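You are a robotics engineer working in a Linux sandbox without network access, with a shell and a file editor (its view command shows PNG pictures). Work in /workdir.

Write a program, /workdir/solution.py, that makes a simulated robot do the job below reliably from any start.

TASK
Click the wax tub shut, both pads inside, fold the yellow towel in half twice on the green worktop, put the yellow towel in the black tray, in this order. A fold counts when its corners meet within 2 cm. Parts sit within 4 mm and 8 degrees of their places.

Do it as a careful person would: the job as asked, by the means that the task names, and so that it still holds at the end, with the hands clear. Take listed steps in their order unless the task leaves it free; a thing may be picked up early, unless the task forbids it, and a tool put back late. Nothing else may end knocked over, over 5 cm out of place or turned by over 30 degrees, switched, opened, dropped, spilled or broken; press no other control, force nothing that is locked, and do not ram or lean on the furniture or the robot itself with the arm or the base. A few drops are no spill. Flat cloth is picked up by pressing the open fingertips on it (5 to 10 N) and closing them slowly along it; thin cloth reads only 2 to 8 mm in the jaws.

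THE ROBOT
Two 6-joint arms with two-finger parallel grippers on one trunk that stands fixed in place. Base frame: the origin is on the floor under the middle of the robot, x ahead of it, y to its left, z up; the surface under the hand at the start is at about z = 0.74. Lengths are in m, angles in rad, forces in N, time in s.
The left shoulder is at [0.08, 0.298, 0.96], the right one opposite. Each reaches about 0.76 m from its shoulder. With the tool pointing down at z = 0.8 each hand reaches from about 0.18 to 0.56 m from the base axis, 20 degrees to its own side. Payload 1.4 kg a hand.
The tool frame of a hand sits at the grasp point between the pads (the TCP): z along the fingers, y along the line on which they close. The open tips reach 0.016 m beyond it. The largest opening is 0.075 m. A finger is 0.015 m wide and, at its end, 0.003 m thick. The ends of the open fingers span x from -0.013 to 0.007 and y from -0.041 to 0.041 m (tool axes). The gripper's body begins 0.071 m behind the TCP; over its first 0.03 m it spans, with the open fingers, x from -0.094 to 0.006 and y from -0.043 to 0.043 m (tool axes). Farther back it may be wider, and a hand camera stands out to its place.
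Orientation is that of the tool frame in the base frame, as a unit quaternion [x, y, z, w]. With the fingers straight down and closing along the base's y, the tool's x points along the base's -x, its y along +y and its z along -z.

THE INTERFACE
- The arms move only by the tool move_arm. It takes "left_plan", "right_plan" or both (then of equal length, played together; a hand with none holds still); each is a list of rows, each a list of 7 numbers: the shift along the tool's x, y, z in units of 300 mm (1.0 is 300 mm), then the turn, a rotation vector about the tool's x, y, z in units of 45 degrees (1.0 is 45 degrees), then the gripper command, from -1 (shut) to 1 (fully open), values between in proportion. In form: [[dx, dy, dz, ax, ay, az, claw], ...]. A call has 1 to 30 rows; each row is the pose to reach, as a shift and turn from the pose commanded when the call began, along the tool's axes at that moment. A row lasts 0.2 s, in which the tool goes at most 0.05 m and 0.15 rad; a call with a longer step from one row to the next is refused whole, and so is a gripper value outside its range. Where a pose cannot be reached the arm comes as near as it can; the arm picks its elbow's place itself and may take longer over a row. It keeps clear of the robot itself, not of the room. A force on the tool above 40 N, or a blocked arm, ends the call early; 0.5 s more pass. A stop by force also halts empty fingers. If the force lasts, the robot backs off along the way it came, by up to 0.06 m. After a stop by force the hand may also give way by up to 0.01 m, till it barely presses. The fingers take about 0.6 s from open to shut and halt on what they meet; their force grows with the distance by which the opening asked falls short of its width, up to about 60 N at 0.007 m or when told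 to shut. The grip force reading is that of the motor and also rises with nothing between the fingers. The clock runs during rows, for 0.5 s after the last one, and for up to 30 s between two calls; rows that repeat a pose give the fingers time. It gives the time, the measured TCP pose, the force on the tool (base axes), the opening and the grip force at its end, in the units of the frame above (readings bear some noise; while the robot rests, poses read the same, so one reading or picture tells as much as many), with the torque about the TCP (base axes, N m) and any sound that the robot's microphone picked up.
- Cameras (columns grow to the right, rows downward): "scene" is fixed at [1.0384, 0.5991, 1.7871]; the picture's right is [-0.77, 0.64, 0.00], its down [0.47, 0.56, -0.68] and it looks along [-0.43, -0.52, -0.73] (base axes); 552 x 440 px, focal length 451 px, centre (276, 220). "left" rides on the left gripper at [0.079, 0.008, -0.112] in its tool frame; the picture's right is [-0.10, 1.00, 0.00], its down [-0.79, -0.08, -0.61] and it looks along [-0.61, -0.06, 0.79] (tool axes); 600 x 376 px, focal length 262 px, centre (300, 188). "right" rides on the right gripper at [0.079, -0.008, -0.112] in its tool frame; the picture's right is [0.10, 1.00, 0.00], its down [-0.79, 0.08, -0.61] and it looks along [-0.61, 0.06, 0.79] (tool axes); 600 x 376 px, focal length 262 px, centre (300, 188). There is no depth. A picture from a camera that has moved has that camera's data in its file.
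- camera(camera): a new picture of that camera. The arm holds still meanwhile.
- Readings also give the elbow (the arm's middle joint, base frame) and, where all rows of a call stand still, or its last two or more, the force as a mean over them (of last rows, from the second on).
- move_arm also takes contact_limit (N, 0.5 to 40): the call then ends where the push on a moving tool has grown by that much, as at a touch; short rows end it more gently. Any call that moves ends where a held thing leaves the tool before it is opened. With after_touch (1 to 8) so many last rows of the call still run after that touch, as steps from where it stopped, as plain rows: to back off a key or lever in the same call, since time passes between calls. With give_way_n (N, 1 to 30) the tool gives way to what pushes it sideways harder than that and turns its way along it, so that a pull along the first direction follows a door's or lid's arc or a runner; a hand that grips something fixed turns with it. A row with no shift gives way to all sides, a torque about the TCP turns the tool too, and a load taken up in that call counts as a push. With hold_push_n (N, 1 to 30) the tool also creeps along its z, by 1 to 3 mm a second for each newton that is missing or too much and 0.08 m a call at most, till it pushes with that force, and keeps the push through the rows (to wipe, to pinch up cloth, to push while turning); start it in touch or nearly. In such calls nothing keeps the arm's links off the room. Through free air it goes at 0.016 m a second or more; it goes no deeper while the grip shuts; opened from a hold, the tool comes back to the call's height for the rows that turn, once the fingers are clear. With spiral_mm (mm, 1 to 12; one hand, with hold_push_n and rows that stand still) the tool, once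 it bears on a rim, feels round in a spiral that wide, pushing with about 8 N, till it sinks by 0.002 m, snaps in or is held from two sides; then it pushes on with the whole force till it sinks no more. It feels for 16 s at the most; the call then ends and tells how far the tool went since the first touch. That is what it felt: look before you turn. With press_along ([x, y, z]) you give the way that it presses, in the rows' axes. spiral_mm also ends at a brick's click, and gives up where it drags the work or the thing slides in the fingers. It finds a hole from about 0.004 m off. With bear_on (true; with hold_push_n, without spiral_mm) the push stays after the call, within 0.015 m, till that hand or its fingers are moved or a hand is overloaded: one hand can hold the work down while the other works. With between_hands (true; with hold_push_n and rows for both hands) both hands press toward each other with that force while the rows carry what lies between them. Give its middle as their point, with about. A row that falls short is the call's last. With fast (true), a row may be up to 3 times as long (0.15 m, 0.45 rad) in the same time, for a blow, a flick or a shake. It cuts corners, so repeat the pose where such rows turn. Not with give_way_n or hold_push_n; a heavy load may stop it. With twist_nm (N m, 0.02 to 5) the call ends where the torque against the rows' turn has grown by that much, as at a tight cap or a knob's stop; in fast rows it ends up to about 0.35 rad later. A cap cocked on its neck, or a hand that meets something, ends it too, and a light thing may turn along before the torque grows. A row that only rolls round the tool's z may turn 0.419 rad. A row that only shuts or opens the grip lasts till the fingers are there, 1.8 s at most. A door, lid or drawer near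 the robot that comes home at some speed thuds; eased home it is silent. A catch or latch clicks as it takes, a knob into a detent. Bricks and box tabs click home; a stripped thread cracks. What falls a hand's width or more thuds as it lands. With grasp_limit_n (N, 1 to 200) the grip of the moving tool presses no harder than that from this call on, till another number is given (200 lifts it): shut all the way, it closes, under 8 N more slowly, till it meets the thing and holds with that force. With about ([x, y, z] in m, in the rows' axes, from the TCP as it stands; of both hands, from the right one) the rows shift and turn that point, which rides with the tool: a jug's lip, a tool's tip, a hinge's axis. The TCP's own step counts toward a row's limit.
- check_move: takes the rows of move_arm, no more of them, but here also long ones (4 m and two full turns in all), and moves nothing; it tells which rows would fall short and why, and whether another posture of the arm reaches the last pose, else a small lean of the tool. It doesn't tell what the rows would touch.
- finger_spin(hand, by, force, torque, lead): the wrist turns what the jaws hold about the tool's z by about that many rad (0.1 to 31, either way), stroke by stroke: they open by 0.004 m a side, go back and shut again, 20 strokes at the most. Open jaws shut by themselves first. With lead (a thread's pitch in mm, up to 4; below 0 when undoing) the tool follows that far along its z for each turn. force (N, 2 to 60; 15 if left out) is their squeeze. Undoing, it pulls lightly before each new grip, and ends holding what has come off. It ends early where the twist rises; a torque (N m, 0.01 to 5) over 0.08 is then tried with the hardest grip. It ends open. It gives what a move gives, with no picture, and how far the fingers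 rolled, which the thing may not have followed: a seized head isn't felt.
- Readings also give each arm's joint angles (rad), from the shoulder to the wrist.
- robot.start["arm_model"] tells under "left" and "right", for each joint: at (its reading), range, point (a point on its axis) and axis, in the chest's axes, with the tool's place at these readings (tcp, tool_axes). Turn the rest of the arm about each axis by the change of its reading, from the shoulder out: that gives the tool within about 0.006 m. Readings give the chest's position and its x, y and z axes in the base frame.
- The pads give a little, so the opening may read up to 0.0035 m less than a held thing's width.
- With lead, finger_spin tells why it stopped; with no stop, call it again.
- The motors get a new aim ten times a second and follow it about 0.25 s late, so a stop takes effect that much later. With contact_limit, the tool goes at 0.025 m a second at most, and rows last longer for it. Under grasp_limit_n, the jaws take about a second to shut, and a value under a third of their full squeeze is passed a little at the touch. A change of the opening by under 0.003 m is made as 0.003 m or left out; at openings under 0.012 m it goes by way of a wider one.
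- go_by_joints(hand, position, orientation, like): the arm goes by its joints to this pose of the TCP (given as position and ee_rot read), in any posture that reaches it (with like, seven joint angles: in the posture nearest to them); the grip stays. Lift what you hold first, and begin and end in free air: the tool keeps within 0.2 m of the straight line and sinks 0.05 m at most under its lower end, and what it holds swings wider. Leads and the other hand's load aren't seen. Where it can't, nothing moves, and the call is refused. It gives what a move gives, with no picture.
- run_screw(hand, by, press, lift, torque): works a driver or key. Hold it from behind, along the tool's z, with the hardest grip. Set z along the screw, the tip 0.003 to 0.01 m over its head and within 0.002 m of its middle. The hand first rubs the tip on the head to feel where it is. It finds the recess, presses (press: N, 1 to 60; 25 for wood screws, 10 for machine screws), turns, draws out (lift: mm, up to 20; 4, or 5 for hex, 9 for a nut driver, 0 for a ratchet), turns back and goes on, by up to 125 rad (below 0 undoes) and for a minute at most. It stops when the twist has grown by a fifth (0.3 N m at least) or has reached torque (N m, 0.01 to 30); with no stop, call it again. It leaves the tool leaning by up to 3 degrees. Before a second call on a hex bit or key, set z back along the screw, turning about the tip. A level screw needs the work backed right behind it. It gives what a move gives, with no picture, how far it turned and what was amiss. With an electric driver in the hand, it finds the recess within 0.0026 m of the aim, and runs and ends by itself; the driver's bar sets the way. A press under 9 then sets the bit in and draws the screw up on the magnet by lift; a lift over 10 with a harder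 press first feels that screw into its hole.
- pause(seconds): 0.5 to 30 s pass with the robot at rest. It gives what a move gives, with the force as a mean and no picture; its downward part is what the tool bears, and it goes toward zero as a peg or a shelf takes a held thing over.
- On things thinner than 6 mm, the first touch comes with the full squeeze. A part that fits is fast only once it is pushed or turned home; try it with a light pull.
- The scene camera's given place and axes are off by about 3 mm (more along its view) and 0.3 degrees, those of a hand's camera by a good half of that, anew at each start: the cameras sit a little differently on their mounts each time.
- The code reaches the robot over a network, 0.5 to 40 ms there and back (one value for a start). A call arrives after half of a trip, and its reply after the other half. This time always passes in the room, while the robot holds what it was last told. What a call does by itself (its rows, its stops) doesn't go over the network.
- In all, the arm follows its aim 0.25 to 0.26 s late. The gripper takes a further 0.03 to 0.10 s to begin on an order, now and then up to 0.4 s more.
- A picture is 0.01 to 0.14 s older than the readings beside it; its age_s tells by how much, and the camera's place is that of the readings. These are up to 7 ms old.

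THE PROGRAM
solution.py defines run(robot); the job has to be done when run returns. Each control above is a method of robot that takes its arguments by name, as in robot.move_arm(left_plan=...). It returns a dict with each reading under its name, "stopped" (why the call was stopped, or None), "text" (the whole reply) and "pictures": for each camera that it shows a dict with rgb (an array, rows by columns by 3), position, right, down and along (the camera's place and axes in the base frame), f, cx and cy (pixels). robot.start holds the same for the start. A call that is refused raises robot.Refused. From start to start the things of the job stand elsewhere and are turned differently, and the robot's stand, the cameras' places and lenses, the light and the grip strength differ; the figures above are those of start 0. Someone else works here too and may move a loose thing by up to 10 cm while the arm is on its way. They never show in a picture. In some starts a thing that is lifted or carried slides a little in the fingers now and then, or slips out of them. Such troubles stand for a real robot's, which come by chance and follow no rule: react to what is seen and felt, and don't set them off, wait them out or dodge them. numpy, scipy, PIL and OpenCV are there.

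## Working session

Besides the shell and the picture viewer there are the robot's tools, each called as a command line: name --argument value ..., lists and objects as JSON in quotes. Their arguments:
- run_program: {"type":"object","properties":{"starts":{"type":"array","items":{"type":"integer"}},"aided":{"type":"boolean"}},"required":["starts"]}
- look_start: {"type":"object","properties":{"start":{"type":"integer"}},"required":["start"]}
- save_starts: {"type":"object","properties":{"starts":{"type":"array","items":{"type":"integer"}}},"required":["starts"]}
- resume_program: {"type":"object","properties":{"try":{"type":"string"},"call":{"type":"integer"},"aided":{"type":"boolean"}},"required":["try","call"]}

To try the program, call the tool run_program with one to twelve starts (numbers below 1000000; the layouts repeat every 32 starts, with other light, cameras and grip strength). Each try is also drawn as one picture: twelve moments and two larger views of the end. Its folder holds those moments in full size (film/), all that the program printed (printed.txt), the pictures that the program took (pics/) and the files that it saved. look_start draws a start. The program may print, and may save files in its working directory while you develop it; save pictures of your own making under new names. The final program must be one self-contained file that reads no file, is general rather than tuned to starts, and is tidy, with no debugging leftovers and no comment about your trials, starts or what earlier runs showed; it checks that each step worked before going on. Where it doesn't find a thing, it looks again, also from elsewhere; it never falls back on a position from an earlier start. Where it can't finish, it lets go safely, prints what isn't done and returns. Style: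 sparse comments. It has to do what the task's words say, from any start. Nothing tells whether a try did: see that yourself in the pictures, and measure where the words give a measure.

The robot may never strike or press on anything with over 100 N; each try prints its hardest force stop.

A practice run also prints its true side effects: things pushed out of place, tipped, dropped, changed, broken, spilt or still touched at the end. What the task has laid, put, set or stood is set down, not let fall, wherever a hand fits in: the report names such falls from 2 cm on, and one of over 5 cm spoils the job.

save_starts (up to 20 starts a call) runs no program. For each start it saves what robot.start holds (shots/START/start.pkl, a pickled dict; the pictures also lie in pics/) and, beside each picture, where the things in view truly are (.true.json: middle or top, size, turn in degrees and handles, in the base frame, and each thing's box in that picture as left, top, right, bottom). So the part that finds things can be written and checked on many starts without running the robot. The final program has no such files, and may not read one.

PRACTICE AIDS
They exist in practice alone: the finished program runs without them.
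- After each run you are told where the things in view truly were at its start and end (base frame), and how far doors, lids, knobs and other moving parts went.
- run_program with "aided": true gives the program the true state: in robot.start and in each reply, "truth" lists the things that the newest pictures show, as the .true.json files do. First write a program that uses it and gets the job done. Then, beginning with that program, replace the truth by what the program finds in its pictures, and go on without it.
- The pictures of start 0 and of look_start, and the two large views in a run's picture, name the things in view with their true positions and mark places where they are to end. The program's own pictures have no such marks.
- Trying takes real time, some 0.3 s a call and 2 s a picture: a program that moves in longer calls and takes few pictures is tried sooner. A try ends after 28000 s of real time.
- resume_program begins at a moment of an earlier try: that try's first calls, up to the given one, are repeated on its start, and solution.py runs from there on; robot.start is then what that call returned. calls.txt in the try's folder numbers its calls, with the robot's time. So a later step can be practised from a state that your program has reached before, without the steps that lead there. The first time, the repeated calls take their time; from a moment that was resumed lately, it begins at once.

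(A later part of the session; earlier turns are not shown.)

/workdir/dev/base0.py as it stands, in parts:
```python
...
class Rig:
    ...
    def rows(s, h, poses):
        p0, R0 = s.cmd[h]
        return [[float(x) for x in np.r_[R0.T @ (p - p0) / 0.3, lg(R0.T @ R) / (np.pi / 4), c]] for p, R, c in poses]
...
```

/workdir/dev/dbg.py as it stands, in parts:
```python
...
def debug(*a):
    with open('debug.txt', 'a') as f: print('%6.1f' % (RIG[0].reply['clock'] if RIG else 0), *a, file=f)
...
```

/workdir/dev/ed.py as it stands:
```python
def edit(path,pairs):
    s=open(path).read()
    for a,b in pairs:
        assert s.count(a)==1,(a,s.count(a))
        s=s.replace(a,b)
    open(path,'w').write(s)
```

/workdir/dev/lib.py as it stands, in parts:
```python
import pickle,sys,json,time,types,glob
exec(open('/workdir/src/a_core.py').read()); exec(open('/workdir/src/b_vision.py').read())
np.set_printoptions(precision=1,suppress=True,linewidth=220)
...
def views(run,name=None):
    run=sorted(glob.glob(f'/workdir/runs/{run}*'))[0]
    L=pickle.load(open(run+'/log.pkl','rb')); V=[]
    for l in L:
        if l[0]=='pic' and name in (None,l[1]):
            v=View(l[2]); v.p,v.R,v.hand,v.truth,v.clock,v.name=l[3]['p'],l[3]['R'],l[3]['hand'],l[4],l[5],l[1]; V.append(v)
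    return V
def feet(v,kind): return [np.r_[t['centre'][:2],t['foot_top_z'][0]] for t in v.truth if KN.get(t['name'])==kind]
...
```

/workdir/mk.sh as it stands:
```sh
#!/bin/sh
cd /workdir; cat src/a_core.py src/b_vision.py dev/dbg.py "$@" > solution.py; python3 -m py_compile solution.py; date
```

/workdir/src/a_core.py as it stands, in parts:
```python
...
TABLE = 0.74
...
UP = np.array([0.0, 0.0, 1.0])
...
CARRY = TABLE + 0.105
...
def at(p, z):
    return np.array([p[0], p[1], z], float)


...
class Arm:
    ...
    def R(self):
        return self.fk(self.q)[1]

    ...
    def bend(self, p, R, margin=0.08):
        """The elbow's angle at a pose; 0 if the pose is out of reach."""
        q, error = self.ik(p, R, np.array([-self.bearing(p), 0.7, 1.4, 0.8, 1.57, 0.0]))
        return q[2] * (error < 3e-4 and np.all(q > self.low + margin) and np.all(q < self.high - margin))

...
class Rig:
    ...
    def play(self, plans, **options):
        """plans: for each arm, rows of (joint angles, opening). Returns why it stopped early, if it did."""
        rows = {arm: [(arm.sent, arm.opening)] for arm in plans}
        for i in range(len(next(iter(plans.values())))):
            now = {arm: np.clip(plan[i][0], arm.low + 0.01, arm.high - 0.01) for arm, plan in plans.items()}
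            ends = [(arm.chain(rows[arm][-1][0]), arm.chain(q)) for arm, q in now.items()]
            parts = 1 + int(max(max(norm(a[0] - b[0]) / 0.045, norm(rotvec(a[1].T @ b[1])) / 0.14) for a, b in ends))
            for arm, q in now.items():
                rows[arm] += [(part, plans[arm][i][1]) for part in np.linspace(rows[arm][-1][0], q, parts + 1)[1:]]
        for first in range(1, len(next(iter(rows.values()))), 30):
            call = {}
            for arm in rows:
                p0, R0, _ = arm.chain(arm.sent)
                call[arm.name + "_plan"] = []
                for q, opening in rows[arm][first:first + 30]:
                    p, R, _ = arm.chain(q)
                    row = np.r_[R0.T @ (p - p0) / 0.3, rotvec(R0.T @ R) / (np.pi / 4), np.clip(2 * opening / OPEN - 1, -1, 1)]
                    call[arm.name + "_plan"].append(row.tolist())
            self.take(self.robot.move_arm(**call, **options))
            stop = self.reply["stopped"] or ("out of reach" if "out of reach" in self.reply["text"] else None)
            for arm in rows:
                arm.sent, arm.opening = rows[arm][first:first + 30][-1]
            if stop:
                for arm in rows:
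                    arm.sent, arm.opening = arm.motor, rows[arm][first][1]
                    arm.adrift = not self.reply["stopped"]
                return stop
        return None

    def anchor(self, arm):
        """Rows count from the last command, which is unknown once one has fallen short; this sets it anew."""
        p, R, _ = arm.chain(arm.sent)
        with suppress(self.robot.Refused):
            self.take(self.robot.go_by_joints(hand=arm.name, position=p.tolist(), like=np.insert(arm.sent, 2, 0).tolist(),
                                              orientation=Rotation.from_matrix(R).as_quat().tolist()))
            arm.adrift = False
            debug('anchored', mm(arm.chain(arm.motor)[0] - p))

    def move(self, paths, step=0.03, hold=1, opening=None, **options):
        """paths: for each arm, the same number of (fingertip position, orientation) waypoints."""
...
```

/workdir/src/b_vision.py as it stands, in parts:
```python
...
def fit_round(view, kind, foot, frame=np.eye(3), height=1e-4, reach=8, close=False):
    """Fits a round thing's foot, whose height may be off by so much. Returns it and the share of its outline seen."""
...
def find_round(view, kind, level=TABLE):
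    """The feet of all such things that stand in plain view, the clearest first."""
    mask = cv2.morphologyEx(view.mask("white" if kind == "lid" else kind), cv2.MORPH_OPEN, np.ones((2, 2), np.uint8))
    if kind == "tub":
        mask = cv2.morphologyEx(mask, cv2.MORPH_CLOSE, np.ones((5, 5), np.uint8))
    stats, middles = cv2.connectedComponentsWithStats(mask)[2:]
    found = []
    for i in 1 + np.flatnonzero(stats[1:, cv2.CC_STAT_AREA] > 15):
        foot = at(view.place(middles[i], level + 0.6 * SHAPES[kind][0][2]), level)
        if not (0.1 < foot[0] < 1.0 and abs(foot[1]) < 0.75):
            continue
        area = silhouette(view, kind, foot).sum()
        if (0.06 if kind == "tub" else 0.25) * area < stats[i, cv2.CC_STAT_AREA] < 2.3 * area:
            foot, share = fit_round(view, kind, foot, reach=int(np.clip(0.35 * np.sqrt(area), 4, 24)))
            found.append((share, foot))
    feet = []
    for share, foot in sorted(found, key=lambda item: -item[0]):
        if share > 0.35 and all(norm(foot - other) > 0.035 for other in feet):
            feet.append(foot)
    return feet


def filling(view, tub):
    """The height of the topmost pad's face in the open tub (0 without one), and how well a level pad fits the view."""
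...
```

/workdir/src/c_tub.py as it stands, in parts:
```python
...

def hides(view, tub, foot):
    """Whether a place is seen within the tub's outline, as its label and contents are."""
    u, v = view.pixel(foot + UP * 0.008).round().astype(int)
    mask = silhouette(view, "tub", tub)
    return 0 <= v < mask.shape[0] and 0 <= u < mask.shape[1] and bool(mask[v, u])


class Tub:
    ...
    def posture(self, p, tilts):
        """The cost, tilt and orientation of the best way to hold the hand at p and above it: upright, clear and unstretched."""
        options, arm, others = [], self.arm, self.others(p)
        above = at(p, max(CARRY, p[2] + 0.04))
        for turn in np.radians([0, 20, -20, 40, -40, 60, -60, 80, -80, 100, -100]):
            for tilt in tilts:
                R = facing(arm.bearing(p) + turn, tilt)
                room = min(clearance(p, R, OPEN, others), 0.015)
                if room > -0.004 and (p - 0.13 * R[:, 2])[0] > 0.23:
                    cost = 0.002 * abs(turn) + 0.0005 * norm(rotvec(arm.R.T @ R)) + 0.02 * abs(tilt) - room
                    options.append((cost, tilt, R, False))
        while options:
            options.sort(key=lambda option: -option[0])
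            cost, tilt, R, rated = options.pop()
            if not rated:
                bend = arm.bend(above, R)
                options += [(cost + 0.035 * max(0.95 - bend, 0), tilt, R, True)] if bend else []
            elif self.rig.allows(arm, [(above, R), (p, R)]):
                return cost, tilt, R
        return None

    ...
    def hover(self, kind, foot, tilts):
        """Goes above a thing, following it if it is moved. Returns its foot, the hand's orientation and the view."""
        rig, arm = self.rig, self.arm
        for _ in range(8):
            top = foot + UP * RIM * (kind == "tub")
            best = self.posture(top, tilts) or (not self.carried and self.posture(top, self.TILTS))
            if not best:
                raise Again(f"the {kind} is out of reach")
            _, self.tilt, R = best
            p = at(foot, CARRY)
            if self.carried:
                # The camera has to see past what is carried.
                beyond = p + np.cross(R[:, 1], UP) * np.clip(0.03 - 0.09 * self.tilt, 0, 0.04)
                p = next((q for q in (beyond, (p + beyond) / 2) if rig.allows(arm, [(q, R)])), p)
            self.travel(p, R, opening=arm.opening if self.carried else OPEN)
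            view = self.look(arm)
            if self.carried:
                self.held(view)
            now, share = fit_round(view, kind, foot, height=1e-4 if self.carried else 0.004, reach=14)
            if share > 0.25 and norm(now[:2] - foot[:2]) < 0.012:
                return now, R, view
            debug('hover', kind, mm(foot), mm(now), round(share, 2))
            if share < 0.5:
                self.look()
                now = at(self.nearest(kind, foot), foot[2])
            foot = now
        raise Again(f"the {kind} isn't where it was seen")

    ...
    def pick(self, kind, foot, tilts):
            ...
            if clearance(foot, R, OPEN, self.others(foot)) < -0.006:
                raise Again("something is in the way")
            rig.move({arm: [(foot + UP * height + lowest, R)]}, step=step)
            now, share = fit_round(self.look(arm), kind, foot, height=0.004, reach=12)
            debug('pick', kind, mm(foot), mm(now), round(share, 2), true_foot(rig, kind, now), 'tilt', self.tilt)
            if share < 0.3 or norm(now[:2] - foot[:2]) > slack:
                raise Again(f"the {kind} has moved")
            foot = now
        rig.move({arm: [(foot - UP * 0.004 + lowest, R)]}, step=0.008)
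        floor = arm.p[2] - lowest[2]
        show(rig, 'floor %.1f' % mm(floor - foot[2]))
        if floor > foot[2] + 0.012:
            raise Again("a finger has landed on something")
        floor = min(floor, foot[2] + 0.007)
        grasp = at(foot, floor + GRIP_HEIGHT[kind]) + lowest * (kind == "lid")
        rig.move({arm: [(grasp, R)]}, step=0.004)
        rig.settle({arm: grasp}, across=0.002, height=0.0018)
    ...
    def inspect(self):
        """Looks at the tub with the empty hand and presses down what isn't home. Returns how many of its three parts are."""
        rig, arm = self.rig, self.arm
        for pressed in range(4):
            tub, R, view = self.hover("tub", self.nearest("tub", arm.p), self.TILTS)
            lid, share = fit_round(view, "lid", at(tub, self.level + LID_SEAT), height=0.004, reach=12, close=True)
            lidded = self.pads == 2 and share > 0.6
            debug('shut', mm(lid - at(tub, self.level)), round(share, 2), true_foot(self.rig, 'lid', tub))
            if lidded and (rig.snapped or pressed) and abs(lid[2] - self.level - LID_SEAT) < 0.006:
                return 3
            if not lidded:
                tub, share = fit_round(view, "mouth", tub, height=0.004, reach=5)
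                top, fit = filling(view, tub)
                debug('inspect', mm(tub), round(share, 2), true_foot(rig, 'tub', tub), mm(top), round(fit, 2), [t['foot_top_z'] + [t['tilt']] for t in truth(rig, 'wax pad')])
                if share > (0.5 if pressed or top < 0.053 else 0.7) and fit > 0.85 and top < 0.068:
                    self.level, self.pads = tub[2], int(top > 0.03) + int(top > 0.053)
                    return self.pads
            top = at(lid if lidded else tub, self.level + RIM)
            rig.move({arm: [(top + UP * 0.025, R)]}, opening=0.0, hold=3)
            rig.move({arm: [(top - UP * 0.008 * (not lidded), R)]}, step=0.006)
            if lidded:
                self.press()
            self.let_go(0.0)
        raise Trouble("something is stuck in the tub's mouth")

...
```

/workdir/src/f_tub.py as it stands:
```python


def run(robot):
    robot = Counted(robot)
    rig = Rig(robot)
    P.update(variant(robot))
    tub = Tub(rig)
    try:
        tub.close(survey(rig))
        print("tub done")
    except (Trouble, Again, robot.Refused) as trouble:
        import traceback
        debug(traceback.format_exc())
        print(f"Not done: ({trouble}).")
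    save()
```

```bash
cd /workdir && python3 - <<'E'
exec(open('dev/ed.py').read())
edit('src/a_core.py',[("""                    arm.sent, arm.opening = arm.motor, rows[arm][first][1]
                    arm.adrift = not self.reply["stopped"]
""","""                    arm.sent, arm.opening, arm.adrift = arm.motor, rows[arm][first][1], True
"""),("which is unknown once one has fallen short; this sets it anew","which is unknown once a call has ended early; this sets it anew")])
edit('src/b_vision.py',[("if not (0.1 < foot[0] < 1.0 and abs(foot[1]) < 0.75):","if not (0.1 < foot[0] < 0.85 and -0.2 < foot[1] < 0.8):")])
edit('src/c_tub.py',[
('''def hides(view, tub, foot):''','''def lookout(p, R, tilt):
    """Where a hand has to be for its camera to see a place past what it carries."""
    return at(p, CARRY) + np.cross(R[:, 1], UP) * np.clip(0.03 - 0.09 * tilt, 0, 0.04)


def hides(view, tub, foot):'''),
("""                bend = arm.bend(above, R)
                options += [(cost + 0.035 * max(0.95 - bend, 0), tilt, R, True)] if bend else []
""","""                bends = [arm.bend(q, R) for q in [above] + [lookout(p, R, tilt)] * (p[2] > TABLE + 0.03)]
                options += [(cost + 0.035 * max(0.95 - min(bends), 0), tilt, R, True)] if bends[0] else []
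"""),
("""                # The camera has to see past what is carried.
                beyond = p + np.cross(R[:, 1], UP) * np.clip(0.03 - 0.09 * self.tilt, 0, 0.04)
""","""                beyond = lookout(p, R, self.tilt)
"""),
("rig.move({arm: [(foot - UP * 0.004 + lowest, R)]}, step=0.008)","rig.move({arm: [(foot - UP * 0.004 + lowest, R)]}, step=0.006)"),
("""                tub, share = fit_round(view, "mouth", tub, height=0.004, reach=5)
""","""                if self.pads:
                    # Pads near the rim blur its outline, so its height is taken from before.
                    tub = fit_round(view, "tub", at(tub, self.level))[0]
                tub, share = fit_round(view, "mouth", tub, height=0.001 if self.pads else 0.004, reach=5)
"""),
("""                    self.level, self.pads = tub[2], int(top > 0.03) + int(top > 0.053)
""","""                    self.level = tub[2] if share > 0.85 else self.level
                    self.pads = int(top > 0.03) + int(top > 0.053)
"""),
])
E
cat > dev/t20.py <<'E'
exec(open('/workdir/dev/lib.py').read())
import re
from multiprocessing import Pool
def one(d):
    T=open(d+'/debug.txt').read(); out=[]
    ins=[(float(a),np.array(b.split(),float)/1000,float(s),float(t)) for a,b,s,t in re.findall(r'(\S+) inspect \[(.*?)\] (\S+) TRUE.*?tilt \d+ (\S+)',T)]
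    V=views(d.split('/')[-1],'left'); level=None; pads=0
    for t,p,s,top in ins:
        v=[v for v in V if abs(v.clock-t)<0.06][-1]
        tr=feet(v,'tub'); 
        if pads and tr:
            h=fit_round(v,'tub',at(p,level),height=0.004,reach=14)[0]
            a=fit_round(v,'tub',at(h,level))[0]; m,sh=fit_round(v,'mouth',a,height=0.001,reach=5); f=filling(v,m)
            m2,sh2=fit_round(v,'mouth',h,height=0.001,reach=5)
            out.append('%s t%.0f old z%.1f s%.2f top%.0f | new z%.1f s%.2f top%.0f fit%.2f | direct z%.1f s%.2f | level %.1f'%(d.split('/')[-1],t,p[2]*1e3,s,top,m[2]*1e3,sh,f[0]*1e3,f[1],m2[2]*1e3,sh2,level*1e3))
        if s>0.85: level=p[2]
        pads=pads or top>30
        if level is None: level=TABLE
    return out
for o in Pool(4).map(one,sorted(glob.glob('/workdir/runs/11[345]_*'))):
    for l in o: print(l)
E
python3 dev/t20.py
```

```text
113_start1016 t109 old z736.3 s0.95 top65 | new z736.6 s0.96 top65 fit0.98 | direct z735.6 s0.95 | level 737.8
113_start1016 t190 old z736.1 s0.93 top65 | new z736.1 s0.93 top65 fit0.98 | direct z736.0 s0.93 | level 736.3
113_start1016 t272 old z737.1 s0.93 top65 | new z736.9 s0.93 top65 fit0.98 | direct z736.3 s0.93 | level 736.1
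113_start1018 t107 old z738.6 s0.60 top65 | new z739.4 s0.60 top63 fit0.85 | direct z738.0 s0.58 | level 740.0
113_start1018 t115 old z743.9 s0.65 top63 | new z740.9 s0.61 top65 fit0.99 | direct z738.8 s0.55 | level 740.0
113_start1020 t123 old z739.3 s0.94 top63 | new z739.4 s0.94 top63 fit0.97 | direct z739.5 s0.94 | level 740.0
113_start1022 t104 old z738.5 s0.93 top63 | new z738.6 s0.93 top63 fit0.97 | direct z738.8 s0.93 | level 738.8
113_start211 t218 old z730.8 s0.98 top47 | new z730.9 s0.98 top47 fit0.94 | direct z730.9 s0.98 | level 731.4
113_start211 t261 old z730.4 s0.97 top63 | new z730.5 s0.97 top65 fit0.97 | direct z730.7 s0.97 | level 730.8
113_start216 t114 old z741.0 s0.99 top65 | new z741.0 s0.99 top65 fit0.97 | direct z741.1 s0.99 | level 741.2
113_start346 t101 old z740.5 s0.92 top61 | new z740.6 s0.94 top61 fit0.96 | direct z740.3 s0.93 | level 740.9
113_start348 t101 old z738.1 s0.99 top63 | new z738.2 s0.99 top63 fit0.97 | direct z738.3 s0.99 | level 738.5
113_start350 t101 old z738.7 s0.99 top65 | new z738.9 s0.99 top65 fit0.97 | direct z739.1 s0.98 | level 739.3
113_start352 t101 old z740.1 s0.96 top65 | new z739.9 s0.96 top65 fit0.97 | direct z740.1 s0.96 | level 739.4
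113_start353 t102 old z738.4 s1.00 top65 | new z738.5 s1.00 top65 fit0.97 | direct z738.5 s0.99 | level 738.8
113_start354 t95 old z740.2 s0.99 top45 | new z740.3 s0.99 top45 fit0.94 | direct z740.5 s0.99 | level 740.9
113_start354 t142 old z740.4 s0.99 top65 | new z740.3 s0.99 top65 fit0.98 | direct z740.7 s1.00 | level 740.2
114_start1016 t72 old z736.8 s0.99 top45 | new z737.0 s0.98 top45 fit0.95 | direct z736.9 s0.98 | level 737.8
114_start1016 t109 old z737.8 s0.99 top65 | new z737.6 s0.99 top65 fit0.97 | direct z737.7 s0.99 | level 736.8
114_start1016 t168 old z737.4 s0.97 top65 | new z737.5 s0.97 top65 fit0.96 | direct z737.4 s0.97 | level 737.8
114_start211 t119 old z728.9 s0.93 top49 | new z729.4 s0.92 top49 fit0.94 | direct z728.9 s0.93 | level 730.9
114_start211 t131 old z729.5 s1.00 top49 | new z729.3 s1.00 top49 fit0.95 | direct z729.9 s0.99 | level 728.9
114_start211 t142 old z730.7 s0.94 top49 | new z730.4 s0.94 top49 fit0.94 | direct z730.8 s0.95 | level 729.5
114_start211 t154 old z730.4 s0.98 top43 | new z730.4 s0.99 top43 fit0.94 | direct z730.7 s0.99 | level 730.7
114_start211 t165 old z729.4 s0.98 top49 | new z729.6 s0.99 top49 fit0.95 | direct z729.8 s0.99 | level 730.4
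114_start211 t176 old z729.5 s0.97 top49 | new z729.5 s0.97 top49 fit0.94 | direct z729.8 s0.97 | level 729.4
114_start211 t187 old z729.0 s0.99 top47 | new z729.1 s0.99 top47 fit0.94 | direct z729.2 s0.99 | level 729.5
114_start211 t199 old z728.9 s0.99 top49 | new z728.9 s0.99 top49 fit0.95 | direct z729.3 s0.99 | level 729.0
114_start211 t214 old z730.9 s0.94 top49 | new z730.3 s0.94 top49 fit0.95 | direct z731.1 s0.94 | level 728.9
114_start211 t257 old z731.0 s0.95 top65 | new z730.9 s0.95 top65 fit0.97 | direct z731.7 s0.95 | level 730.9
114_start216 t99 old z740.8 s0.98 top67 | new z740.8 s0.98 top67 fit0.97 | direct z740.8 s0.98 | level 740.7
114_start354 t78 old z740.8 s0.99 top47 | new z740.8 s0.99 top47 fit0.95 | direct z741.1 s0.99 | level 740.7
114_start354 t111 old z740.4 s0.97 top47 | new z740.4 s0.98 top47 fit0.94 | direct z740.6 s0.98 | level 740.8
114_start354 t162 old z740.4 s0.99 top63 | new z740.4 s0.99 top63 fit0.97 | direct z740.6 s0.98 | level 740.4
115_start355 t93 old z738.2 s0.99 top45 | new z738.3 s0.99 top45 fit0.95 | direct z738.4 s0.99 | level 738.6
115_start355 t131 old z737.1 s0.98 top63 | new z737.4 s0.98 top63 fit0.96 | direct z737.7 s0.98 | level 738.2
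115_start356 t100 old z738.4 s0.96 top45 | new z738.1 s0.96 top45 fit0.96 | direct z737.7 s0.96 | level 737.1
115_start356 t136 old z736.6 s0.93 top63 | new z737.0 s0.93 top63 fit0.97 | direct z737.0 s0.93 | level 738.4
115_start356 t144 old z736.9 s0.81 top63 | new z736.9 s0.81 top63 fit0.97 | direct z736.1 s0.81 | level 736.6
115_start356 t151 old z737.5 s0.84 top63 | new z737.3 s0.85 top63 fit0.97 | direct z736.6 s0.86 | level 736.6
115_start356 t158 old z737.8 s0.88 top63 | new z737.5 s0.88 top63 fit0.97 | direct z737.9 s0.88 | level 736.6
115_start357 t99 old z738.2 s0.86 top63 | new z738.3 s0.85 top63 fit0.96 | direct z738.5 s0.85 | level 738.5
115_start357 t125 old z737.9 s0.78 top63 | new z738.0 s0.78 top63 fit0.97 | direct z738.4 s0.79 | level 738.2
115_start358 t94 old z735.7 s0.89 top47 | new z735.8 s0.89 top47 fit0.94 | direct z736.4 s0.87 | level 736.0
115_start358 t144 old z736.1 s0.97 top63 | new z736.0 s0.97 top63 fit0.97 | direct z736.3 s0.97 | level 735.7
115_start359 t153 old z739.1 s0.92 top63 | new z739.0 s0.91 top63 fit0.97 | direct z739.7 s0.91 | level 738.8
115_start360 t110 old z731.6 s0.56 top65 | new z738.0 s0.70 top63 fit0.96 | direct z737.0 s0.69 | level 739.1
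115_start360 t118 old z728.3 s0.60 top67 | new z737.4 s0.65 top63 fit0.96 | direct z736.3 s0.60 | level 739.1
115_start371 t138 old z734.9 s0.99 top65 | new z735.0 s0.99 top65 fit0.97 | direct z735.5 s0.99 | level 735.3
115_start376 t73 old z738.0 s0.99 top43 | new z738.3 s0.99 top43 fit0.94 | direct z738.2 s1.00 | level 739.5
115_start376 t111 old z738.8 s0.97 top63 | new z738.7 s0.98 top63 fit0.97 | direct z738.6 s0.98 | level 738.0
115_start376 t196 old z737.2 s0.85 top63 | new z737.6 s0.85 top63 fit0.96 | direct z737.5 s0.85 | level 738.8
115_start378 t98 old z739.7 s0.88 top61 | new z739.7 s0.88 top61 fit0.96 | direct z739.4 s0.88 | level 740.0
115_start380 t120 old z737.9 s0.97 top67 | new z738.0 s0.97 top67 fit0.97 | direct z738.2 s0.98 | level 738.1
115_start382 t99 old z739.1 s0.99 top63 | new z739.1 s0.98 top63 fit0.97 | direct z739.2 s0.98 | level 739.4
115_start386 t94 old z741.4 s0.99 top47 | new z741.4 s0.99 top47 fit0.95 | direct z741.8 s0.99 | level 741.6
115_start386 t127 old z740.9 s0.99 top65 | new z741.0 s1.00 top65 fit0.97 | direct z740.9 s0.99 | level 741.4
```

```bash
cd /workdir && python3 - <<'E'
exec(open('dev/ed.py').read())
edit('src/c_tub.py',[("if share > (0.5 if pressed or top < 0.053 else 0.7) and fit > 0.85 and top < 0.068:","if share > 0.5 and fit > 0.85 and (pressed or top < 0.053 or (share > 0.7 and top < 0.068)):")])
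E
./mk.sh src/c_tub.py src/d_towel.py src/e_survey.py src/f_tub.py
```

```text
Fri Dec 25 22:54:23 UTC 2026
```

run_program --starts '[376,408,440,360,356,358,393,394,395,396,397,398]' --aided true

```text
start 376: the program crashed; ended at 17 s after 16 calls; force stops 0; side effects: none; picture: runs/116_start376/film.png
truly, at the start (base frame, m): wax tub middle [0.499, 0.211, 0.772], turned -107.0 degrees; wax pad middle [0.4, 0.306, 0.748], turned -57.0 degrees; wax pad middle [0.279, 0.285, 0.748], turned 52.0 degrees; tub lid middle [0.35, 0.464, 0.747], turned 10.0 degrees; yellow towel middle [0.448, -0.032, 0.744], its own corners [[0.251, 0.113, 0.744], [0.293, -0.227, 0.743], [0.647, -0.186, 0.745], [0.601, 0.167, 0.744]], 98% lying open; green worktop top [0.552, -0.05, 0.74], turned -90.0 degrees; black tray top [0.41, -0.4, 0.744], turned -90.0 degrees
truly, at the end (base frame, m): wax tub middle [0.499, 0.211, 0.772], turned -107.0 degrees; wax pad middle [0.4, 0.306, 0.748], turned -57.0 degrees; wax pad middle [0.279, 0.285, 0.748], turned 52.0 degrees; tub lid middle [0.35, 0.464, 0.747], turned 10.0 degrees; yellow towel middle [0.448, -0.032, 0.744], its own corners [[0.251, 0.113, 0.744], [0.293, -0.227, 0.743], [0.647, -0.186, 0.745], [0.601, 0.167, 0.744]], 98% lying open; green worktop top [0.552, -0.05, 0.74], turned -90.0 degrees; black tray top [0.41, -0.4, 0.744], turned -90.0 degrees; black tray middle [0.41, -0.4, 0.76], turned -90.0 degrees
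Traceback (most recent call last):
  File "solution.py", line 1537, in run
    tub.close(survey(rig))
    ~~~~~~~~~^^^^^^^^^^^^^
  File "solution.py", line 1165, in close
    parts = self.inspect()
  File "solution.py", line 1074, in inspect
    tub, R, view = self.hover("tub", self.nearest("tub", arm.p), self.TILTS)
                   ~~~~~~~~~~^^^^^^^^^^^^^^^^^^^^^^^^^^^^^^^^^^^^^^^^^^^^^^^
  File "solution.py", line 962, in hover
    best = self.posture(top, tilts) or (not self.carried and self.posture(top, self.TILTS))
           ~~~~~~~~~~~~^^^^^^^^^^^^
  File "solution.py", line 930, in posture
    bends = [arm.bend(q, R) for q in [above] + [lookout(p, R, tilt)] * (p[2] > TABLE + 0.03)]
                                               ~~~~~~~~~~~~~~~~~~~~~~^~~~~~~~~~~~~~~~~~~~~~~
TypeError: can't multiply sequence by non-int of type 'numpy.bool'

start 408: the program crashed; ended at 17 s after 16 calls; force stops 0; side effects: none; picture: runs/116_start408/film.png
truly, at the start (base frame, m): wax tub middle [0.499, 0.211, 0.772], turned -107.0 degrees; wax pad middle [0.4, 0.306, 0.748], turned -57.0 degrees; wax pad middle [0.279, 0.285, 0.748], turned 52.0 degrees; tub lid middle [0.35, 0.464, 0.747], turned 10.0 degrees; yellow towel middle [0.448, -0.032, 0.744], its own corners [[0.251, 0.113, 0.744], [0.293, -0.227, 0.743], [0.647, -0.186, 0.745], [0.601, 0.167, 0.744]], 98% lying open; green worktop top [0.552, -0.05, 0.74], turned -90.0 degrees; black tray top [0.41, -0.4, 0.744], turned -90.0 degrees; black tray middle [0.41, -0.4, 0.76], turned -90.0 degrees
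truly, at the end (base frame, m): wax tub middle [0.499, 0.211, 0.772], turned -107.0 degrees; wax pad middle [0.4, 0.306, 0.748], turned -57.0 degrees; wax pad middle [0.279, 0.285, 0.748], turned 52.0 degrees; tub lid middle [0.35, 0.464, 0.747], turned 10.0 degrees; yellow towel middle [0.448, -0.032, 0.744], its own corners [[0.251, 0.113, 0.744], [0.293, -0.227, 0.743], [0.647, -0.186, 0.745], [0.601, 0.167, 0.744]], 98% lying open; green worktop top [0.552, -0.05, 0.74], turned -90.0 degrees; black tray top [0.41, -0.4, 0.744], turned -90.0 degrees; black tray middle [0.41, -0.4, 0.76], turned -90.0 degrees
Traceback (most recent call last):
  File "solution.py", line 1537, in run
    tub.close(survey(rig))
    ~~~~~~~~~^^^^^^^^^^^^^
  File "solution.py", line 1165, in close
    parts = self.inspect()
  File "solution.py", line 1074, in inspect
    tub, R, view = self.hover("tub", self.nearest("tub", arm.p), self.TILTS)
                   ~~~~~~~~~~^^^^^^^^^^^^^^^^^^^^^^^^^^^^^^^^^^^^^^^^^^^^^^^
  File "solution.py", line 962, in hover
    best = self.posture(top, tilts) or (not self.carried and self.posture(top, self.TILTS))
           ~~~~~~~~~~~~^^^^^^^^^^^^
  File "solution.py", line 930, in posture
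    bends = [arm.bend(q, R) for q in [above] + [lookout(p, R, tilt)] * (p[2] > TABLE + 0.03)]
                                               ~~~~~~~~~~~~~~~~~~~~~~^~~~~~~~~~~~~~~~~~~~~~~
TypeError: can't multiply sequence by non-int of type 'numpy.bool'

start 440: the program crashed; ended at 17 s after 16 calls; force stops 0; side effects: none; picture: runs/116_start440/film.png
truly, at the start (base frame, m): wax tub middle [0.499, 0.211, 0.772], turned -107.0 degrees; wax pad middle [0.4, 0.306, 0.748], turned -57.0 degrees; wax pad middle [0.279, 0.285, 0.748], turned 52.0 degrees; tub lid middle [0.35, 0.464, 0.747], turned 10.0 degrees; yellow towel middle [0.448, -0.032, 0.744], its own corners [[0.25, 0.113, 0.744], [0.293, -0.227, 0.743], [0.647, -0.186, 0.745], [0.601, 0.167, 0.744]], 98% lying open; green worktop top [0.552, -0.05, 0.74], turned -90.0 degrees; black tray top [0.41, -0.4, 0.744], turned -90.0 degrees
truly, at the end (base frame, m): wax tub middle [0.499, 0.211, 0.772], turned -107.0 degrees; wax pad middle [0.4, 0.306, 0.748], turned -57.0 degrees; wax pad middle [0.279, 0.285, 0.748], turned 52.0 degrees; tub lid middle [0.35, 0.464, 0.747], turned 10.0 degrees; yellow towel middle [0.448, -0.032, 0.744], its own corners [[0.25, 0.113, 0.744], [0.293, -0.227, 0.743], [0.647, -0.186, 0.745], [0.601, 0.167, 0.744]], 98% lying open; green worktop top [0.552, -0.05, 0.74], turned -90.0 degrees; black tray top [0.41, -0.4, 0.744], turned -90.0 degrees; black tray middle [0.41, -0.4, 0.76], turned -90.0 degrees
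Traceback (most recent call last):
  File "solution.py", line 1537, in run
    tub.close(survey(rig))
    ~~~~~~~~~^^^^^^^^^^^^^
  File "solution.py", line 1165, in close
    parts = self.inspect()
  File "solution.py", line 1074, in inspect
    tub, R, view = self.hover("tub", self.nearest("tub", arm.p), self.TILTS)
                   ~~~~~~~~~~^^^^^^^^^^^^^^^^^^^^^^^^^^^^^^^^^^^^^^^^^^^^^^^
  File "solution.py", line 962, in hover
    best = self.posture(top, tilts) or (not self.carried and self.posture(top, self.TILTS))
           ~~~~~~~~~~~~^^^^^^^^^^^^
  File "solution.py", line 930, in posture
    bends = [arm.bend(q, R) for q in [above] + [lookout(p, R, tilt)] * (p[2] > TABLE + 0.03)]
                                               ~~~~~~~~~~~~~~~~~~~~~~^~~~~~~~~~~~~~~~~~~~~~~
TypeError: can't multiply sequence by non-int of type 'numpy.bool'

start 360: the program crashed; ended at 18 s after 16 calls; force stops 0; side effects: none; picture: runs/116_start360/film.png
truly, at the start (base frame, m): wax tub middle [0.557, 0.339, 0.772], turned 72.0 degrees; wax pad middle [0.404, 0.113, 0.748], turned 67.0 degrees; wax pad middle [0.491, 0.164, 0.748], turned -9.0 degrees; tub lid middle [0.35, 0.249, 0.747], turned 66.0 degrees; yellow towel middle [0.513, -0.146, 0.744], its own corners [[0.32, 0.005, 0.744], [0.352, -0.336, 0.743], [0.708, -0.306, 0.745], [0.672, 0.048, 0.744]], 97% lying open; green worktop top [0.602, -0.15, 0.74], turned -90.0 degrees; black tray top [0.46, -0.5, 0.744], turned -90.0 degrees; red tray middle [0.36, 0.76, 0.753], turned -90.0 degrees
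truly, at the end (base frame, m): wax tub middle [0.557, 0.339, 0.772], turned 72.0 degrees; wax pad middle [0.404, 0.113, 0.748], turned 67.0 degrees; wax pad middle [0.491, 0.164, 0.748], turned -9.0 degrees; tub lid middle [0.35, 0.249, 0.747], turned 66.0 degrees; yellow towel middle [0.513, -0.146, 0.744], its own corners [[0.32, 0.005, 0.744], [0.352, -0.336, 0.743], [0.708, -0.306, 0.745], [0.672, 0.048, 0.744]], 97% lying open; green worktop top [0.602, -0.15, 0.74], turned -90.0 degrees; black tray top [0.46, -0.5, 0.744], turned -90.0 degrees; black tray middle [0.46, -0.5, 0.76], turned -90.0 degrees
Traceback (most recent call last):
  File "solution.py", line 1537, in run
    tub.close(survey(rig))
    ~~~~~~~~~^^^^^^^^^^^^^
  File "solution.py", line 1165, in close
    parts = self.inspect()
  File "solution.py", line 1074, in inspect
    tub, R, view = self.hover("tub", self.nearest("tub", arm.p), self.TILTS)
                   ~~~~~~~~~~^^^^^^^^^^^^^^^^^^^^^^^^^^^^^^^^^^^^^^^^^^^^^^^
  File "solution.py", line 962, in hover
    best = self.posture(top, tilts) or (not self.carried and self.posture(top, self.TILTS))
           ~~~~~~~~~~~~^^^^^^^^^^^^
  File "solution.py", line 930, in posture
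    bends = [arm.bend(q, R) for q in [above] + [lookout(p, R, tilt)] * (p[2] > TABLE + 0.03)]
                                               ~~~~~~~~~~~~~~~~~~~~~~^~~~~~~~~~~~~~~~~~~~~~~
TypeError: can't multiply sequence by non-int of type 'numpy.bool'

start 356: the program crashed; ended at 18 s after 16 calls; force stops 0; side effects: none; picture: runs/116_start356/film.png
truly, at the start (base frame, m): wax tub middle [0.419, 0.174, 0.772], turned 169.0 degrees; wax pad middle [0.602, 0.212, 0.748], turned 180.0 degrees; wax pad middle [0.515, 0.113, 0.748], turned 36.0 degrees; tub lid middle [0.298, 0.3, 0.747], turned 16.0 degrees; yellow towel middle [0.476, -0.146, 0.744], its own corners [[0.281, 0.003, 0.744], [0.318, -0.339, 0.743], [0.673, -0.303, 0.745], [0.632, 0.05, 0.744]], 98% lying open; green worktop top [0.602, -0.15, 0.74], turned -90.0 degrees; black tray top [0.46, -0.5, 0.744], turned -90.0 degrees; red tray middle [0.36, 0.76, 0.753], turned -90.0 degrees
truly, at the end (base frame, m): wax tub middle [0.419, 0.174, 0.772], turned 169.0 degrees; wax pad middle [0.602, 0.212, 0.748], turned 180.0 degrees; wax pad middle [0.515, 0.113, 0.748], turned 36.0 degrees; tub lid middle [0.298, 0.3, 0.747], turned 16.0 degrees; yellow towel middle [0.476, -0.146, 0.744], its own corners [[0.281, 0.003, 0.744], [0.318, -0.339, 0.743], [0.673, -0.303, 0.745], [0.632, 0.05, 0.744]], 98% lying open; green worktop top [0.602, -0.15, 0.74], turned -90.0 degrees; black tray top [0.46, -0.5, 0.744], turned -90.0 degrees; black tray middle [0.46, -0.5, 0.76], turned -90.0 degrees
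Traceback (most recent call last):
  File "solution.py", line 1537, in run
    tub.close(survey(rig))
    ~~~~~~~~~^^^^^^^^^^^^^
  File "solution.py", line 1165, in close
    parts = self.inspect()
  File "solution.py", line 1074, in inspect
    tub, R, view = self.hover("tub", self.nearest("tub", arm.p), self.TILTS)
                   ~~~~~~~~~~^^^^^^^^^^^^^^^^^^^^^^^^^^^^^^^^^^^^^^^^^^^^^^^
  File "solution.py", line 962, in hover
    best = self.posture(top, tilts) or (not self.carried and self.posture(top, self.TILTS))
           ~~~~~~~~~~~~^^^^^^^^^^^^
  File "solution.py", line 930, in posture
    bends = [arm.bend(q, R) for q in [above] + [lookout(p, R, tilt)] * (p[2] > TABLE + 0.03)]
                                               ~~~~~~~~~~~~~~~~~~~~~~^~~~~~~~~~~~~~~~~~~~~~~
TypeError: can't multiply sequence by non-int of type 'numpy.bool'

start 358: the program crashed; ended at 17 s after 16 calls; force stops 0; side effects: none; picture: runs/116_start358/film.png
truly, at the start (base frame, m): wax tub middle [0.393, 0.368, 0.772], turned -162.0 degrees; wax pad middle [0.691, 0.274, 0.748], turned 167.0 degrees; wax pad middle [0.41, 0.271, 0.748], turned 81.0 degrees; tub lid middle [0.443, 0.183, 0.747], turned 58.0 degrees; yellow towel middle [0.58, -0.044, 0.744], its own corners [[0.381, 0.1, 0.744], [0.426, -0.241, 0.743], [0.781, -0.197, 0.745], [0.731, 0.156, 0.744]], 98% lying open; green worktop top [0.652, -0.05, 0.74], turned -90.0 degrees; black tray top [0.51, -0.4, 0.744], turned -90.0 degrees
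truly, at the end (base frame, m): wax tub middle [0.393, 0.368, 0.772], turned -162.0 degrees; wax pad middle [0.691, 0.274, 0.748], turned 167.0 degrees; wax pad middle [0.41, 0.271, 0.748], turned 81.0 degrees; tub lid middle [0.443, 0.183, 0.747], turned 58.0 degrees; yellow towel middle [0.58, -0.044, 0.744], its own corners [[0.381, 0.1, 0.744], [0.426, -0.241, 0.743], [0.781, -0.197, 0.745], [0.731, 0.156, 0.744]], 98% lying open; green worktop top [0.652, -0.05, 0.74], turned -90.0 degrees; black tray top [0.51, -0.4, 0.744], turned -90.0 degrees; black tray middle [0.51, -0.4, 0.76], turned -90.0 degrees
Traceback (most recent call last):
  File "solution.py", line 1537, in run
    tub.close(survey(rig))
    ~~~~~~~~~^^^^^^^^^^^^^
  File "solution.py", line 1165, in close
    parts = self.inspect()
  File "solution.py", line 1074, in inspect
    tub, R, view = self.hover("tub", self.nearest("tub", arm.p), self.TILTS)
                   ~~~~~~~~~~^^^^^^^^^^^^^^^^^^^^^^^^^^^^^^^^^^^^^^^^^^^^^^^
  File "solution.py", line 962, in hover
    best = self.posture(top, tilts) or (not self.carried and self.posture(top, self.TILTS))
           ~~~~~~~~~~~~^^^^^^^^^^^^
  File "solution.py", line 930, in posture
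    bends = [arm.bend(q, R) for q in [above] + [lookout(p, R, tilt)] * (p[2] > TABLE + 0.03)]
                                               ~~~~~~~~~~~~~~~~~~~~~~^~~~~~~~~~~~~~~~~~~~~~~
TypeError: can't multiply sequence by non-int of type 'numpy.bool'

start 393: the program crashed; ended at 17 s after 16 calls; force stops 0; side effects: none; picture: runs/116_start393/film.png
truly, at the start (base frame, m): wax tub middle [0.337, 0.311, 0.772], turned 58.0 degrees; wax pad middle [0.194, 0.422, 0.748], turned -1.0 degrees; wax pad middle [0.479, 0.297, 0.748], turned -117.0 degrees; tub lid middle [0.306, 0.437, 0.747], turned -92.0 degrees; yellow towel middle [0.501, 0.014, 0.744], its own corners [[0.3, 0.155, 0.744], [0.351, -0.185, 0.743], [0.704, -0.135, 0.745], [0.649, 0.216, 0.744]], 97% lying open; green worktop top [0.502, 0.0, 0.74], turned -90.0 degrees; black tray top [0.36, -0.35, 0.744], turned -90.0 degrees
truly, at the end (base frame, m): wax tub middle [0.337, 0.311, 0.772], turned 58.0 degrees; wax pad middle [0.194, 0.422, 0.748], turned -1.0 degrees; wax pad middle [0.479, 0.297, 0.748], turned -117.0 degrees; tub lid middle [0.306, 0.437, 0.747], turned -92.0 degrees; yellow towel middle [0.501, 0.014, 0.744], its own corners [[0.3, 0.155, 0.744], [0.351, -0.185, 0.743], [0.704, -0.135, 0.745], [0.649, 0.216, 0.744]], 97% lying open; green worktop top [0.502, 0.0, 0.74], turned -90.0 degrees; black tray top [0.36, -0.35, 0.744], turned -90.0 degrees; black tray middle [0.36, -0.35, 0.76], turned -90.0 degrees
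Traceback (most recent call last):
  File "solution.py", line 1537, in run
    tub.close(survey(rig))
    ~~~~~~~~~^^^^^^^^^^^^^
  File "solution.py", line 1165, in close
    parts = self.inspect()
  File "solution.py", line 1074, in inspect
    tub, R, view = self.hover("tub", self.nearest("tub", arm.p), self.TILTS)
                   ~~~~~~~~~~^^^^^^^^^^^^^^^^^^^^^^^^^^^^^^^^^^^^^^^^^^^^^^^
  File "solution.py", line 962, in hover
    best = self.posture(top, tilts) or (not self.carried and self.posture(top, self.TILTS))
           ~~~~~~~~~~~~^^^^^^^^^^^^
  File "solution.py", line 930, in posture
    bends = [arm.bend(q, R) for q in [above] + [lookout(p, R, tilt)] * (p[2] > TABLE + 0.03)]
                                               ~~~~~~~~~~~~~~~~~~~~~~^~~~~~~~~~~~~~~~~~~~~~~
TypeError: can't multiply sequence by non-int of type 'numpy.bool'

start 394: the program crashed; ended at 16 s after 16 calls; force stops 0; side effects: none; picture: runs/116_start394/film.png
truly, at the start (base frame, m): wax tub middle [0.26, 0.135, 0.772], turned 89.0 degrees; wax pad middle [0.366, 0.168, 0.748], turned 50.0 degrees; wax pad middle [0.507, 0.201, 0.748], turned -69.0 degrees; tub lid middle [0.209, 0.361, 0.747], turned -91.0 degrees; yellow towel middle [0.499, -0.065, 0.744], its own corners [[0.315, 0.097, 0.744], [0.327, -0.246, 0.743], [0.684, -0.236, 0.745], [0.669, 0.119, 0.744]], 98% lying open; green worktop top [0.502, -0.1, 0.74], turned -90.0 degrees; black tray top [0.36, -0.45, 0.744], turned -90.0 degrees
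truly, at the end (base frame, m): wax tub middle [0.26, 0.135, 0.772], turned 89.0 degrees; wax pad middle [0.366, 0.168, 0.748], turned 50.0 degrees; wax pad middle [0.507, 0.201, 0.748], turned -69.0 degrees; tub lid middle [0.209, 0.361, 0.747], turned -91.0 degrees; yellow towel middle [0.499, -0.065, 0.744], its own corners [[0.315, 0.097, 0.744], [0.327, -0.246, 0.743], [0.684, -0.236, 0.745], [0.669, 0.119, 0.744]], 98% lying open; green worktop top [0.502, -0.1, 0.74], turned -90.0 degrees; black tray top [0.36, -0.45, 0.744], turned -90.0 degrees; black tray middle [0.36, -0.45, 0.76], turned -90.0 degrees
Traceback (most recent call last):
  File "solution.py", line 1537, in run
    tub.close(survey(rig))
    ~~~~~~~~~^^^^^^^^^^^^^
  File "solution.py", line 1165, in close
    parts = self.inspect()
  File "solution.py", line 1074, in inspect
    tub, R, view = self.hover("tub", self.nearest("tub", arm.p), self.TILTS)
                   ~~~~~~~~~~^^^^^^^^^^^^^^^^^^^^^^^^^^^^^^^^^^^^^^^^^^^^^^^
  File "solution.py", line 962, in hover
    best = self.posture(top, tilts) or (not self.carried and self.posture(top, self.TILTS))
           ~~~~~~~~~~~~^^^^^^^^^^^^
  File "solution.py", line 930, in posture
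    bends = [arm.bend(q, R) for q in [above] + [lookout(p, R, tilt)] * (p[2] > TABLE + 0.03)]
                                               ~~~~~~~~~~~~~~~~~~~~~~^~~~~~~~~~~~~~~~~~~~~~~
TypeError: can't multiply sequence by non-int of type 'numpy.bool'

start 395: the program crashed; ended at 17 s after 16 calls; force stops 0; side effects: none; picture: runs/116_start395/film.png
truly, at the start (base frame, m): wax tub middle [0.314, 0.168, 0.772], turned -32.0 degrees; wax pad middle [0.527, 0.285, 0.748], turned -125.0 degrees; wax pad middle [0.435, 0.248, 0.748], turned 85.0 degrees; tub lid middle [0.469, 0.447, 0.747], turned 31.0 degrees; yellow towel middle [0.502, -0.023, 0.744], its own corners [[0.306, 0.124, 0.744], [0.345, -0.217, 0.743], [0.7, -0.179, 0.745], [0.656, 0.174, 0.744]], 98% lying open; green worktop top [0.552, -0.05, 0.74], turned -90.0 degrees; black tray top [0.41, -0.4, 0.744], turned -90.0 degrees; black tray middle [0.41, -0.4, 0.76], turned -90.0 degrees
truly, at the end (base frame, m): wax tub middle [0.314, 0.168, 0.772], turned -32.0 degrees; wax pad middle [0.527, 0.285, 0.748], turned -125.0 degrees; wax pad middle [0.435, 0.248, 0.748], turned 85.0 degrees; tub lid middle [0.469, 0.447, 0.747], turned 31.0 degrees; yellow towel middle [0.502, -0.023, 0.744], its own corners [[0.306, 0.124, 0.744], [0.345, -0.217, 0.743], [0.7, -0.179, 0.745], [0.656, 0.174, 0.744]], 98% lying open; green worktop top [0.552, -0.05, 0.74], turned -90.0 degrees; black tray top [0.41, -0.4, 0.744], turned -90.0 degrees; black tray middle [0.41, -0.4, 0.76], turned -90.0 degrees
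Traceback (most recent call last):
  File "solution.py", line 1537, in run
    tub.close(survey(rig))
    ~~~~~~~~~^^^^^^^^^^^^^
  File "solution.py", line 1165, in close
    parts = self.inspect()
  File "solution.py", line 1074, in inspect
    tub, R, view = self.hover("tub", self.nearest("tub", arm.p), self.TILTS)
                   ~~~~~~~~~~^^^^^^^^^^^^^^^^^^^^^^^^^^^^^^^^^^^^^^^^^^^^^^^
  File "solution.py", line 962, in hover
    best = self.posture(top, tilts) or (not self.carried and self.posture(top, self.TILTS))
           ~~~~~~~~~~~~^^^^^^^^^^^^
  File "solution.py", line 930, in posture
    bends = [arm.bend(q, R) for q in [above] + [lookout(p, R, tilt)] * (p[2] > TABLE + 0.03)]
                                               ~~~~~~~~~~~~~~~~~~~~~~^~~~~~~~~~~~~~~~~~~~~~~
TypeError: can't multiply sequence by non-int of type 'numpy.bool'

start 396: the program crashed; ended at 17 s after 16 calls; force stops 0; side effects: none; picture: runs/116_start396/film.png
truly, at the start (base frame, m): wax tub middle [0.291, 0.423, 0.772], turned 179.0 degrees; wax pad middle [0.339, 0.567, 0.748], turned 116.0 degrees; wax pad middle [0.33, 0.327, 0.748], turned -132.0 degrees; tub lid middle [0.546, 0.355, 0.747], turned 164.0 degrees; yellow towel middle [0.479, 0.054, 0.744], its own corners [[0.289, 0.209, 0.744], [0.315, -0.134, 0.743], [0.671, -0.109, 0.745], [0.641, 0.245, 0.744]], 98% lying open; green worktop top [0.552, 0.05, 0.74], turned -90.0 degrees; black tray top [0.41, -0.3, 0.744], turned -90.0 degrees; black tray middle [0.41, -0.3, 0.76], turned -90.0 degrees
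truly, at the end (base frame, m): wax tub middle [0.291, 0.423, 0.772], turned 179.0 degrees; wax pad middle [0.339, 0.567, 0.748], turned 116.0 degrees; wax pad middle [0.33, 0.327, 0.748], turned -132.0 degrees; tub lid middle [0.546, 0.355, 0.747], turned 164.0 degrees; yellow towel middle [0.479, 0.054, 0.744], its own corners [[0.289, 0.209, 0.744], [0.315, -0.134, 0.743], [0.671, -0.109, 0.745], [0.641, 0.245, 0.744]], 98% lying open; green worktop top [0.552, 0.05, 0.74], turned -90.0 degrees; black tray top [0.41, -0.3, 0.744], turned -90.0 degrees; black tray middle [0.41, -0.3, 0.76], turned -90.0 degrees
Traceback (most recent call last):
  File "solution.py", line 1537, in run
    tub.close(survey(rig))
    ~~~~~~~~~^^^^^^^^^^^^^
  File "solution.py", line 1165, in close
    parts = self.inspect()
  File "solution.py", line 1074, in inspect
    tub, R, view = self.hover("tub", self.nearest("tub", arm.p), self.TILTS)
                   ~~~~~~~~~~^^^^^^^^^^^^^^^^^^^^^^^^^^^^^^^^^^^^^^^^^^^^^^^
  File "solution.py", line 962, in hover
    best = self.posture(top, tilts) or (not self.carried and self.posture(top, self.TILTS))
           ~~~~~~~~~~~~^^^^^^^^^^^^
  File "solution.py", line 930, in posture
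    bends = [arm.bend(q, R) for q in [above] + [lookout(p, R, tilt)] * (p[2] > TABLE + 0.03)]
                                               ~~~~~~~~~~~~~~~~~~~~~~^~~~~~~~~~~~~~~~~~~~~~~
TypeError: can't multiply sequence by non-int of type 'numpy.bool'

start 397: the program crashed; ended at 18 s after 16 calls; force stops 0; side effects: none; picture: runs/116_start397/film.png
truly, at the start (base frame, m): wax tub middle [0.321, 0.298, 0.772], turned 103.0 degrees; wax pad middle [0.533, 0.477, 0.748], turned 91.0 degrees; wax pad middle [0.515, 0.34, 0.748], turned 45.0 degrees; tub lid middle [0.343, 0.492, 0.747], turned -7.0 degrees; yellow towel middle [0.552, 0.073, 0.744], its own corners [[0.38, 0.248, 0.744], [0.368, -0.095, 0.743], [0.725, -0.111, 0.745], [0.734, 0.245, 0.744]], 98% lying open; green worktop top [0.602, 0.05, 0.74], turned -90.0 degrees; black tray top [0.46, -0.3, 0.744], turned -90.0 degrees; black tray middle [0.46, -0.3, 0.76], turned -90.0 degrees
truly, at the end (base frame, m): wax tub middle [0.321, 0.298, 0.772], turned 103.0 degrees; wax pad middle [0.533, 0.477, 0.748], turned 91.0 degrees; wax pad middle [0.515, 0.34, 0.748], turned 45.0 degrees; tub lid middle [0.343, 0.492, 0.747], turned -7.0 degrees; yellow towel middle [0.552, 0.073, 0.744], its own corners [[0.38, 0.248, 0.744], [0.368, -0.095, 0.743], [0.725, -0.111, 0.745], [0.734, 0.245, 0.744]], 98% lying open; green worktop top [0.602, 0.05, 0.74], turned -90.0 degrees; black tray top [0.46, -0.3, 0.744], turned -90.0 degrees; black tray middle [0.46, -0.3, 0.76], turned -90.0 degrees
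Traceback (most recent call last):
  File "solution.py", line 1537, in run
    tub.close(survey(rig))
    ~~~~~~~~~^^^^^^^^^^^^^
  File "solution.py", line 1165, in close
    parts = self.inspect()
  File "solution.py", line 1074, in inspect
    tub, R, view = self.hover("tub", self.nearest("tub", arm.p), self.TILTS)
                   ~~~~~~~~~~^^^^^^^^^^^^^^^^^^^^^^^^^^^^^^^^^^^^^^^^^^^^^^^
  File "solution.py", line 962, in hover
    best = self.posture(top, tilts) or (not self.carried and self.posture(top, self.TILTS))
           ~~~~~~~~~~~~^^^^^^^^^^^^
  File "solution.py", line 930, in posture
    bends = [arm.bend(q, R) for q in [above] + [lookout(p, R, tilt)] * (p[2] > TABLE + 0.03)]
                                               ~~~~~~~~~~~~~~~~~~~~~~^~~~~~~~~~~~~~~~~~~~~~~
TypeError: can't multiply sequence by non-int of type 'numpy.bool'

start 398: the program crashed; ended at 16 s after 16 calls; force stops 0; side effects: none; picture: runs/116_start398/film.png
truly, at the start (base frame, m): wax tub middle [0.494, 0.207, 0.772], turned 133.0 degrees; wax pad middle [0.29, 0.193, 0.748], turned 155.0 degrees; wax pad middle [0.461, 0.355, 0.748], turned -132.0 degrees; tub lid middle [0.321, 0.313, 0.747], turned 43.0 degrees; yellow towel middle [0.458, -0.081, 0.744], its own corners [[0.256, 0.058, 0.744], [0.31, -0.281, 0.743], [0.663, -0.228, 0.745], [0.604, 0.123, 0.744]], 98% lying open; green worktop top [0.552, -0.1, 0.74], turned -90.0 degrees; black tray top [0.41, -0.45, 0.744], turned -90.0 degrees
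truly, at the end (base frame, m): wax tub middle [0.494, 0.207, 0.772], turned 133.0 degrees; wax pad middle [0.29, 0.193, 0.748], turned 155.0 degrees; wax pad middle [0.461, 0.355, 0.748], turned -132.0 degrees; tub lid middle [0.321, 0.313, 0.747], turned 43.0 degrees; yellow towel middle [0.458, -0.081, 0.744], its own corners [[0.256, 0.058, 0.744], [0.31, -0.281, 0.743], [0.663, -0.228, 0.745], [0.604, 0.123, 0.744]], 98% lying open; green worktop top [0.552, -0.1, 0.74], turned -90.0 degrees; black tray top [0.41, -0.45, 0.744], turned -90.0 degrees; black tray middle [0.41, -0.45, 0.76], turned -90.0 degrees
Traceback (most recent call last):
  File "solution.py", line 1537, in run
    tub.close(survey(rig))
    ~~~~~~~~~^^^^^^^^^^^^^
  File "solution.py", line 1165, in close
    parts = self.inspect()
  File "solution.py", line 1074, in inspect
    tub, R, view = self.hover("tub", self.nearest("tub", arm.p), self.TILTS)
                   ~~~~~~~~~~^^^^^^^^^^^^^^^^^^^^^^^^^^^^^^^^^^^^^^^^^^^^^^^
  File "solution.py", line 962, in hover
    best = self.posture(top, tilts) or (not self.carried and self.posture(top, self.TILTS))
           ~~~~~~~~~~~~^^^^^^^^^^^^
  File "solution.py", line 930, in posture
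    bends = [arm.bend(q, R) for q in [above] + [lookout(p, R, tilt)] * (p[2] > TABLE + 0.03)]
                                               ~~~~~~~~~~~~~~~~~~~~~~^~~~~~~~~~~~~~~~~~~~~~~
TypeError: can't multiply sequence by non-int of type 'numpy.bool'
```

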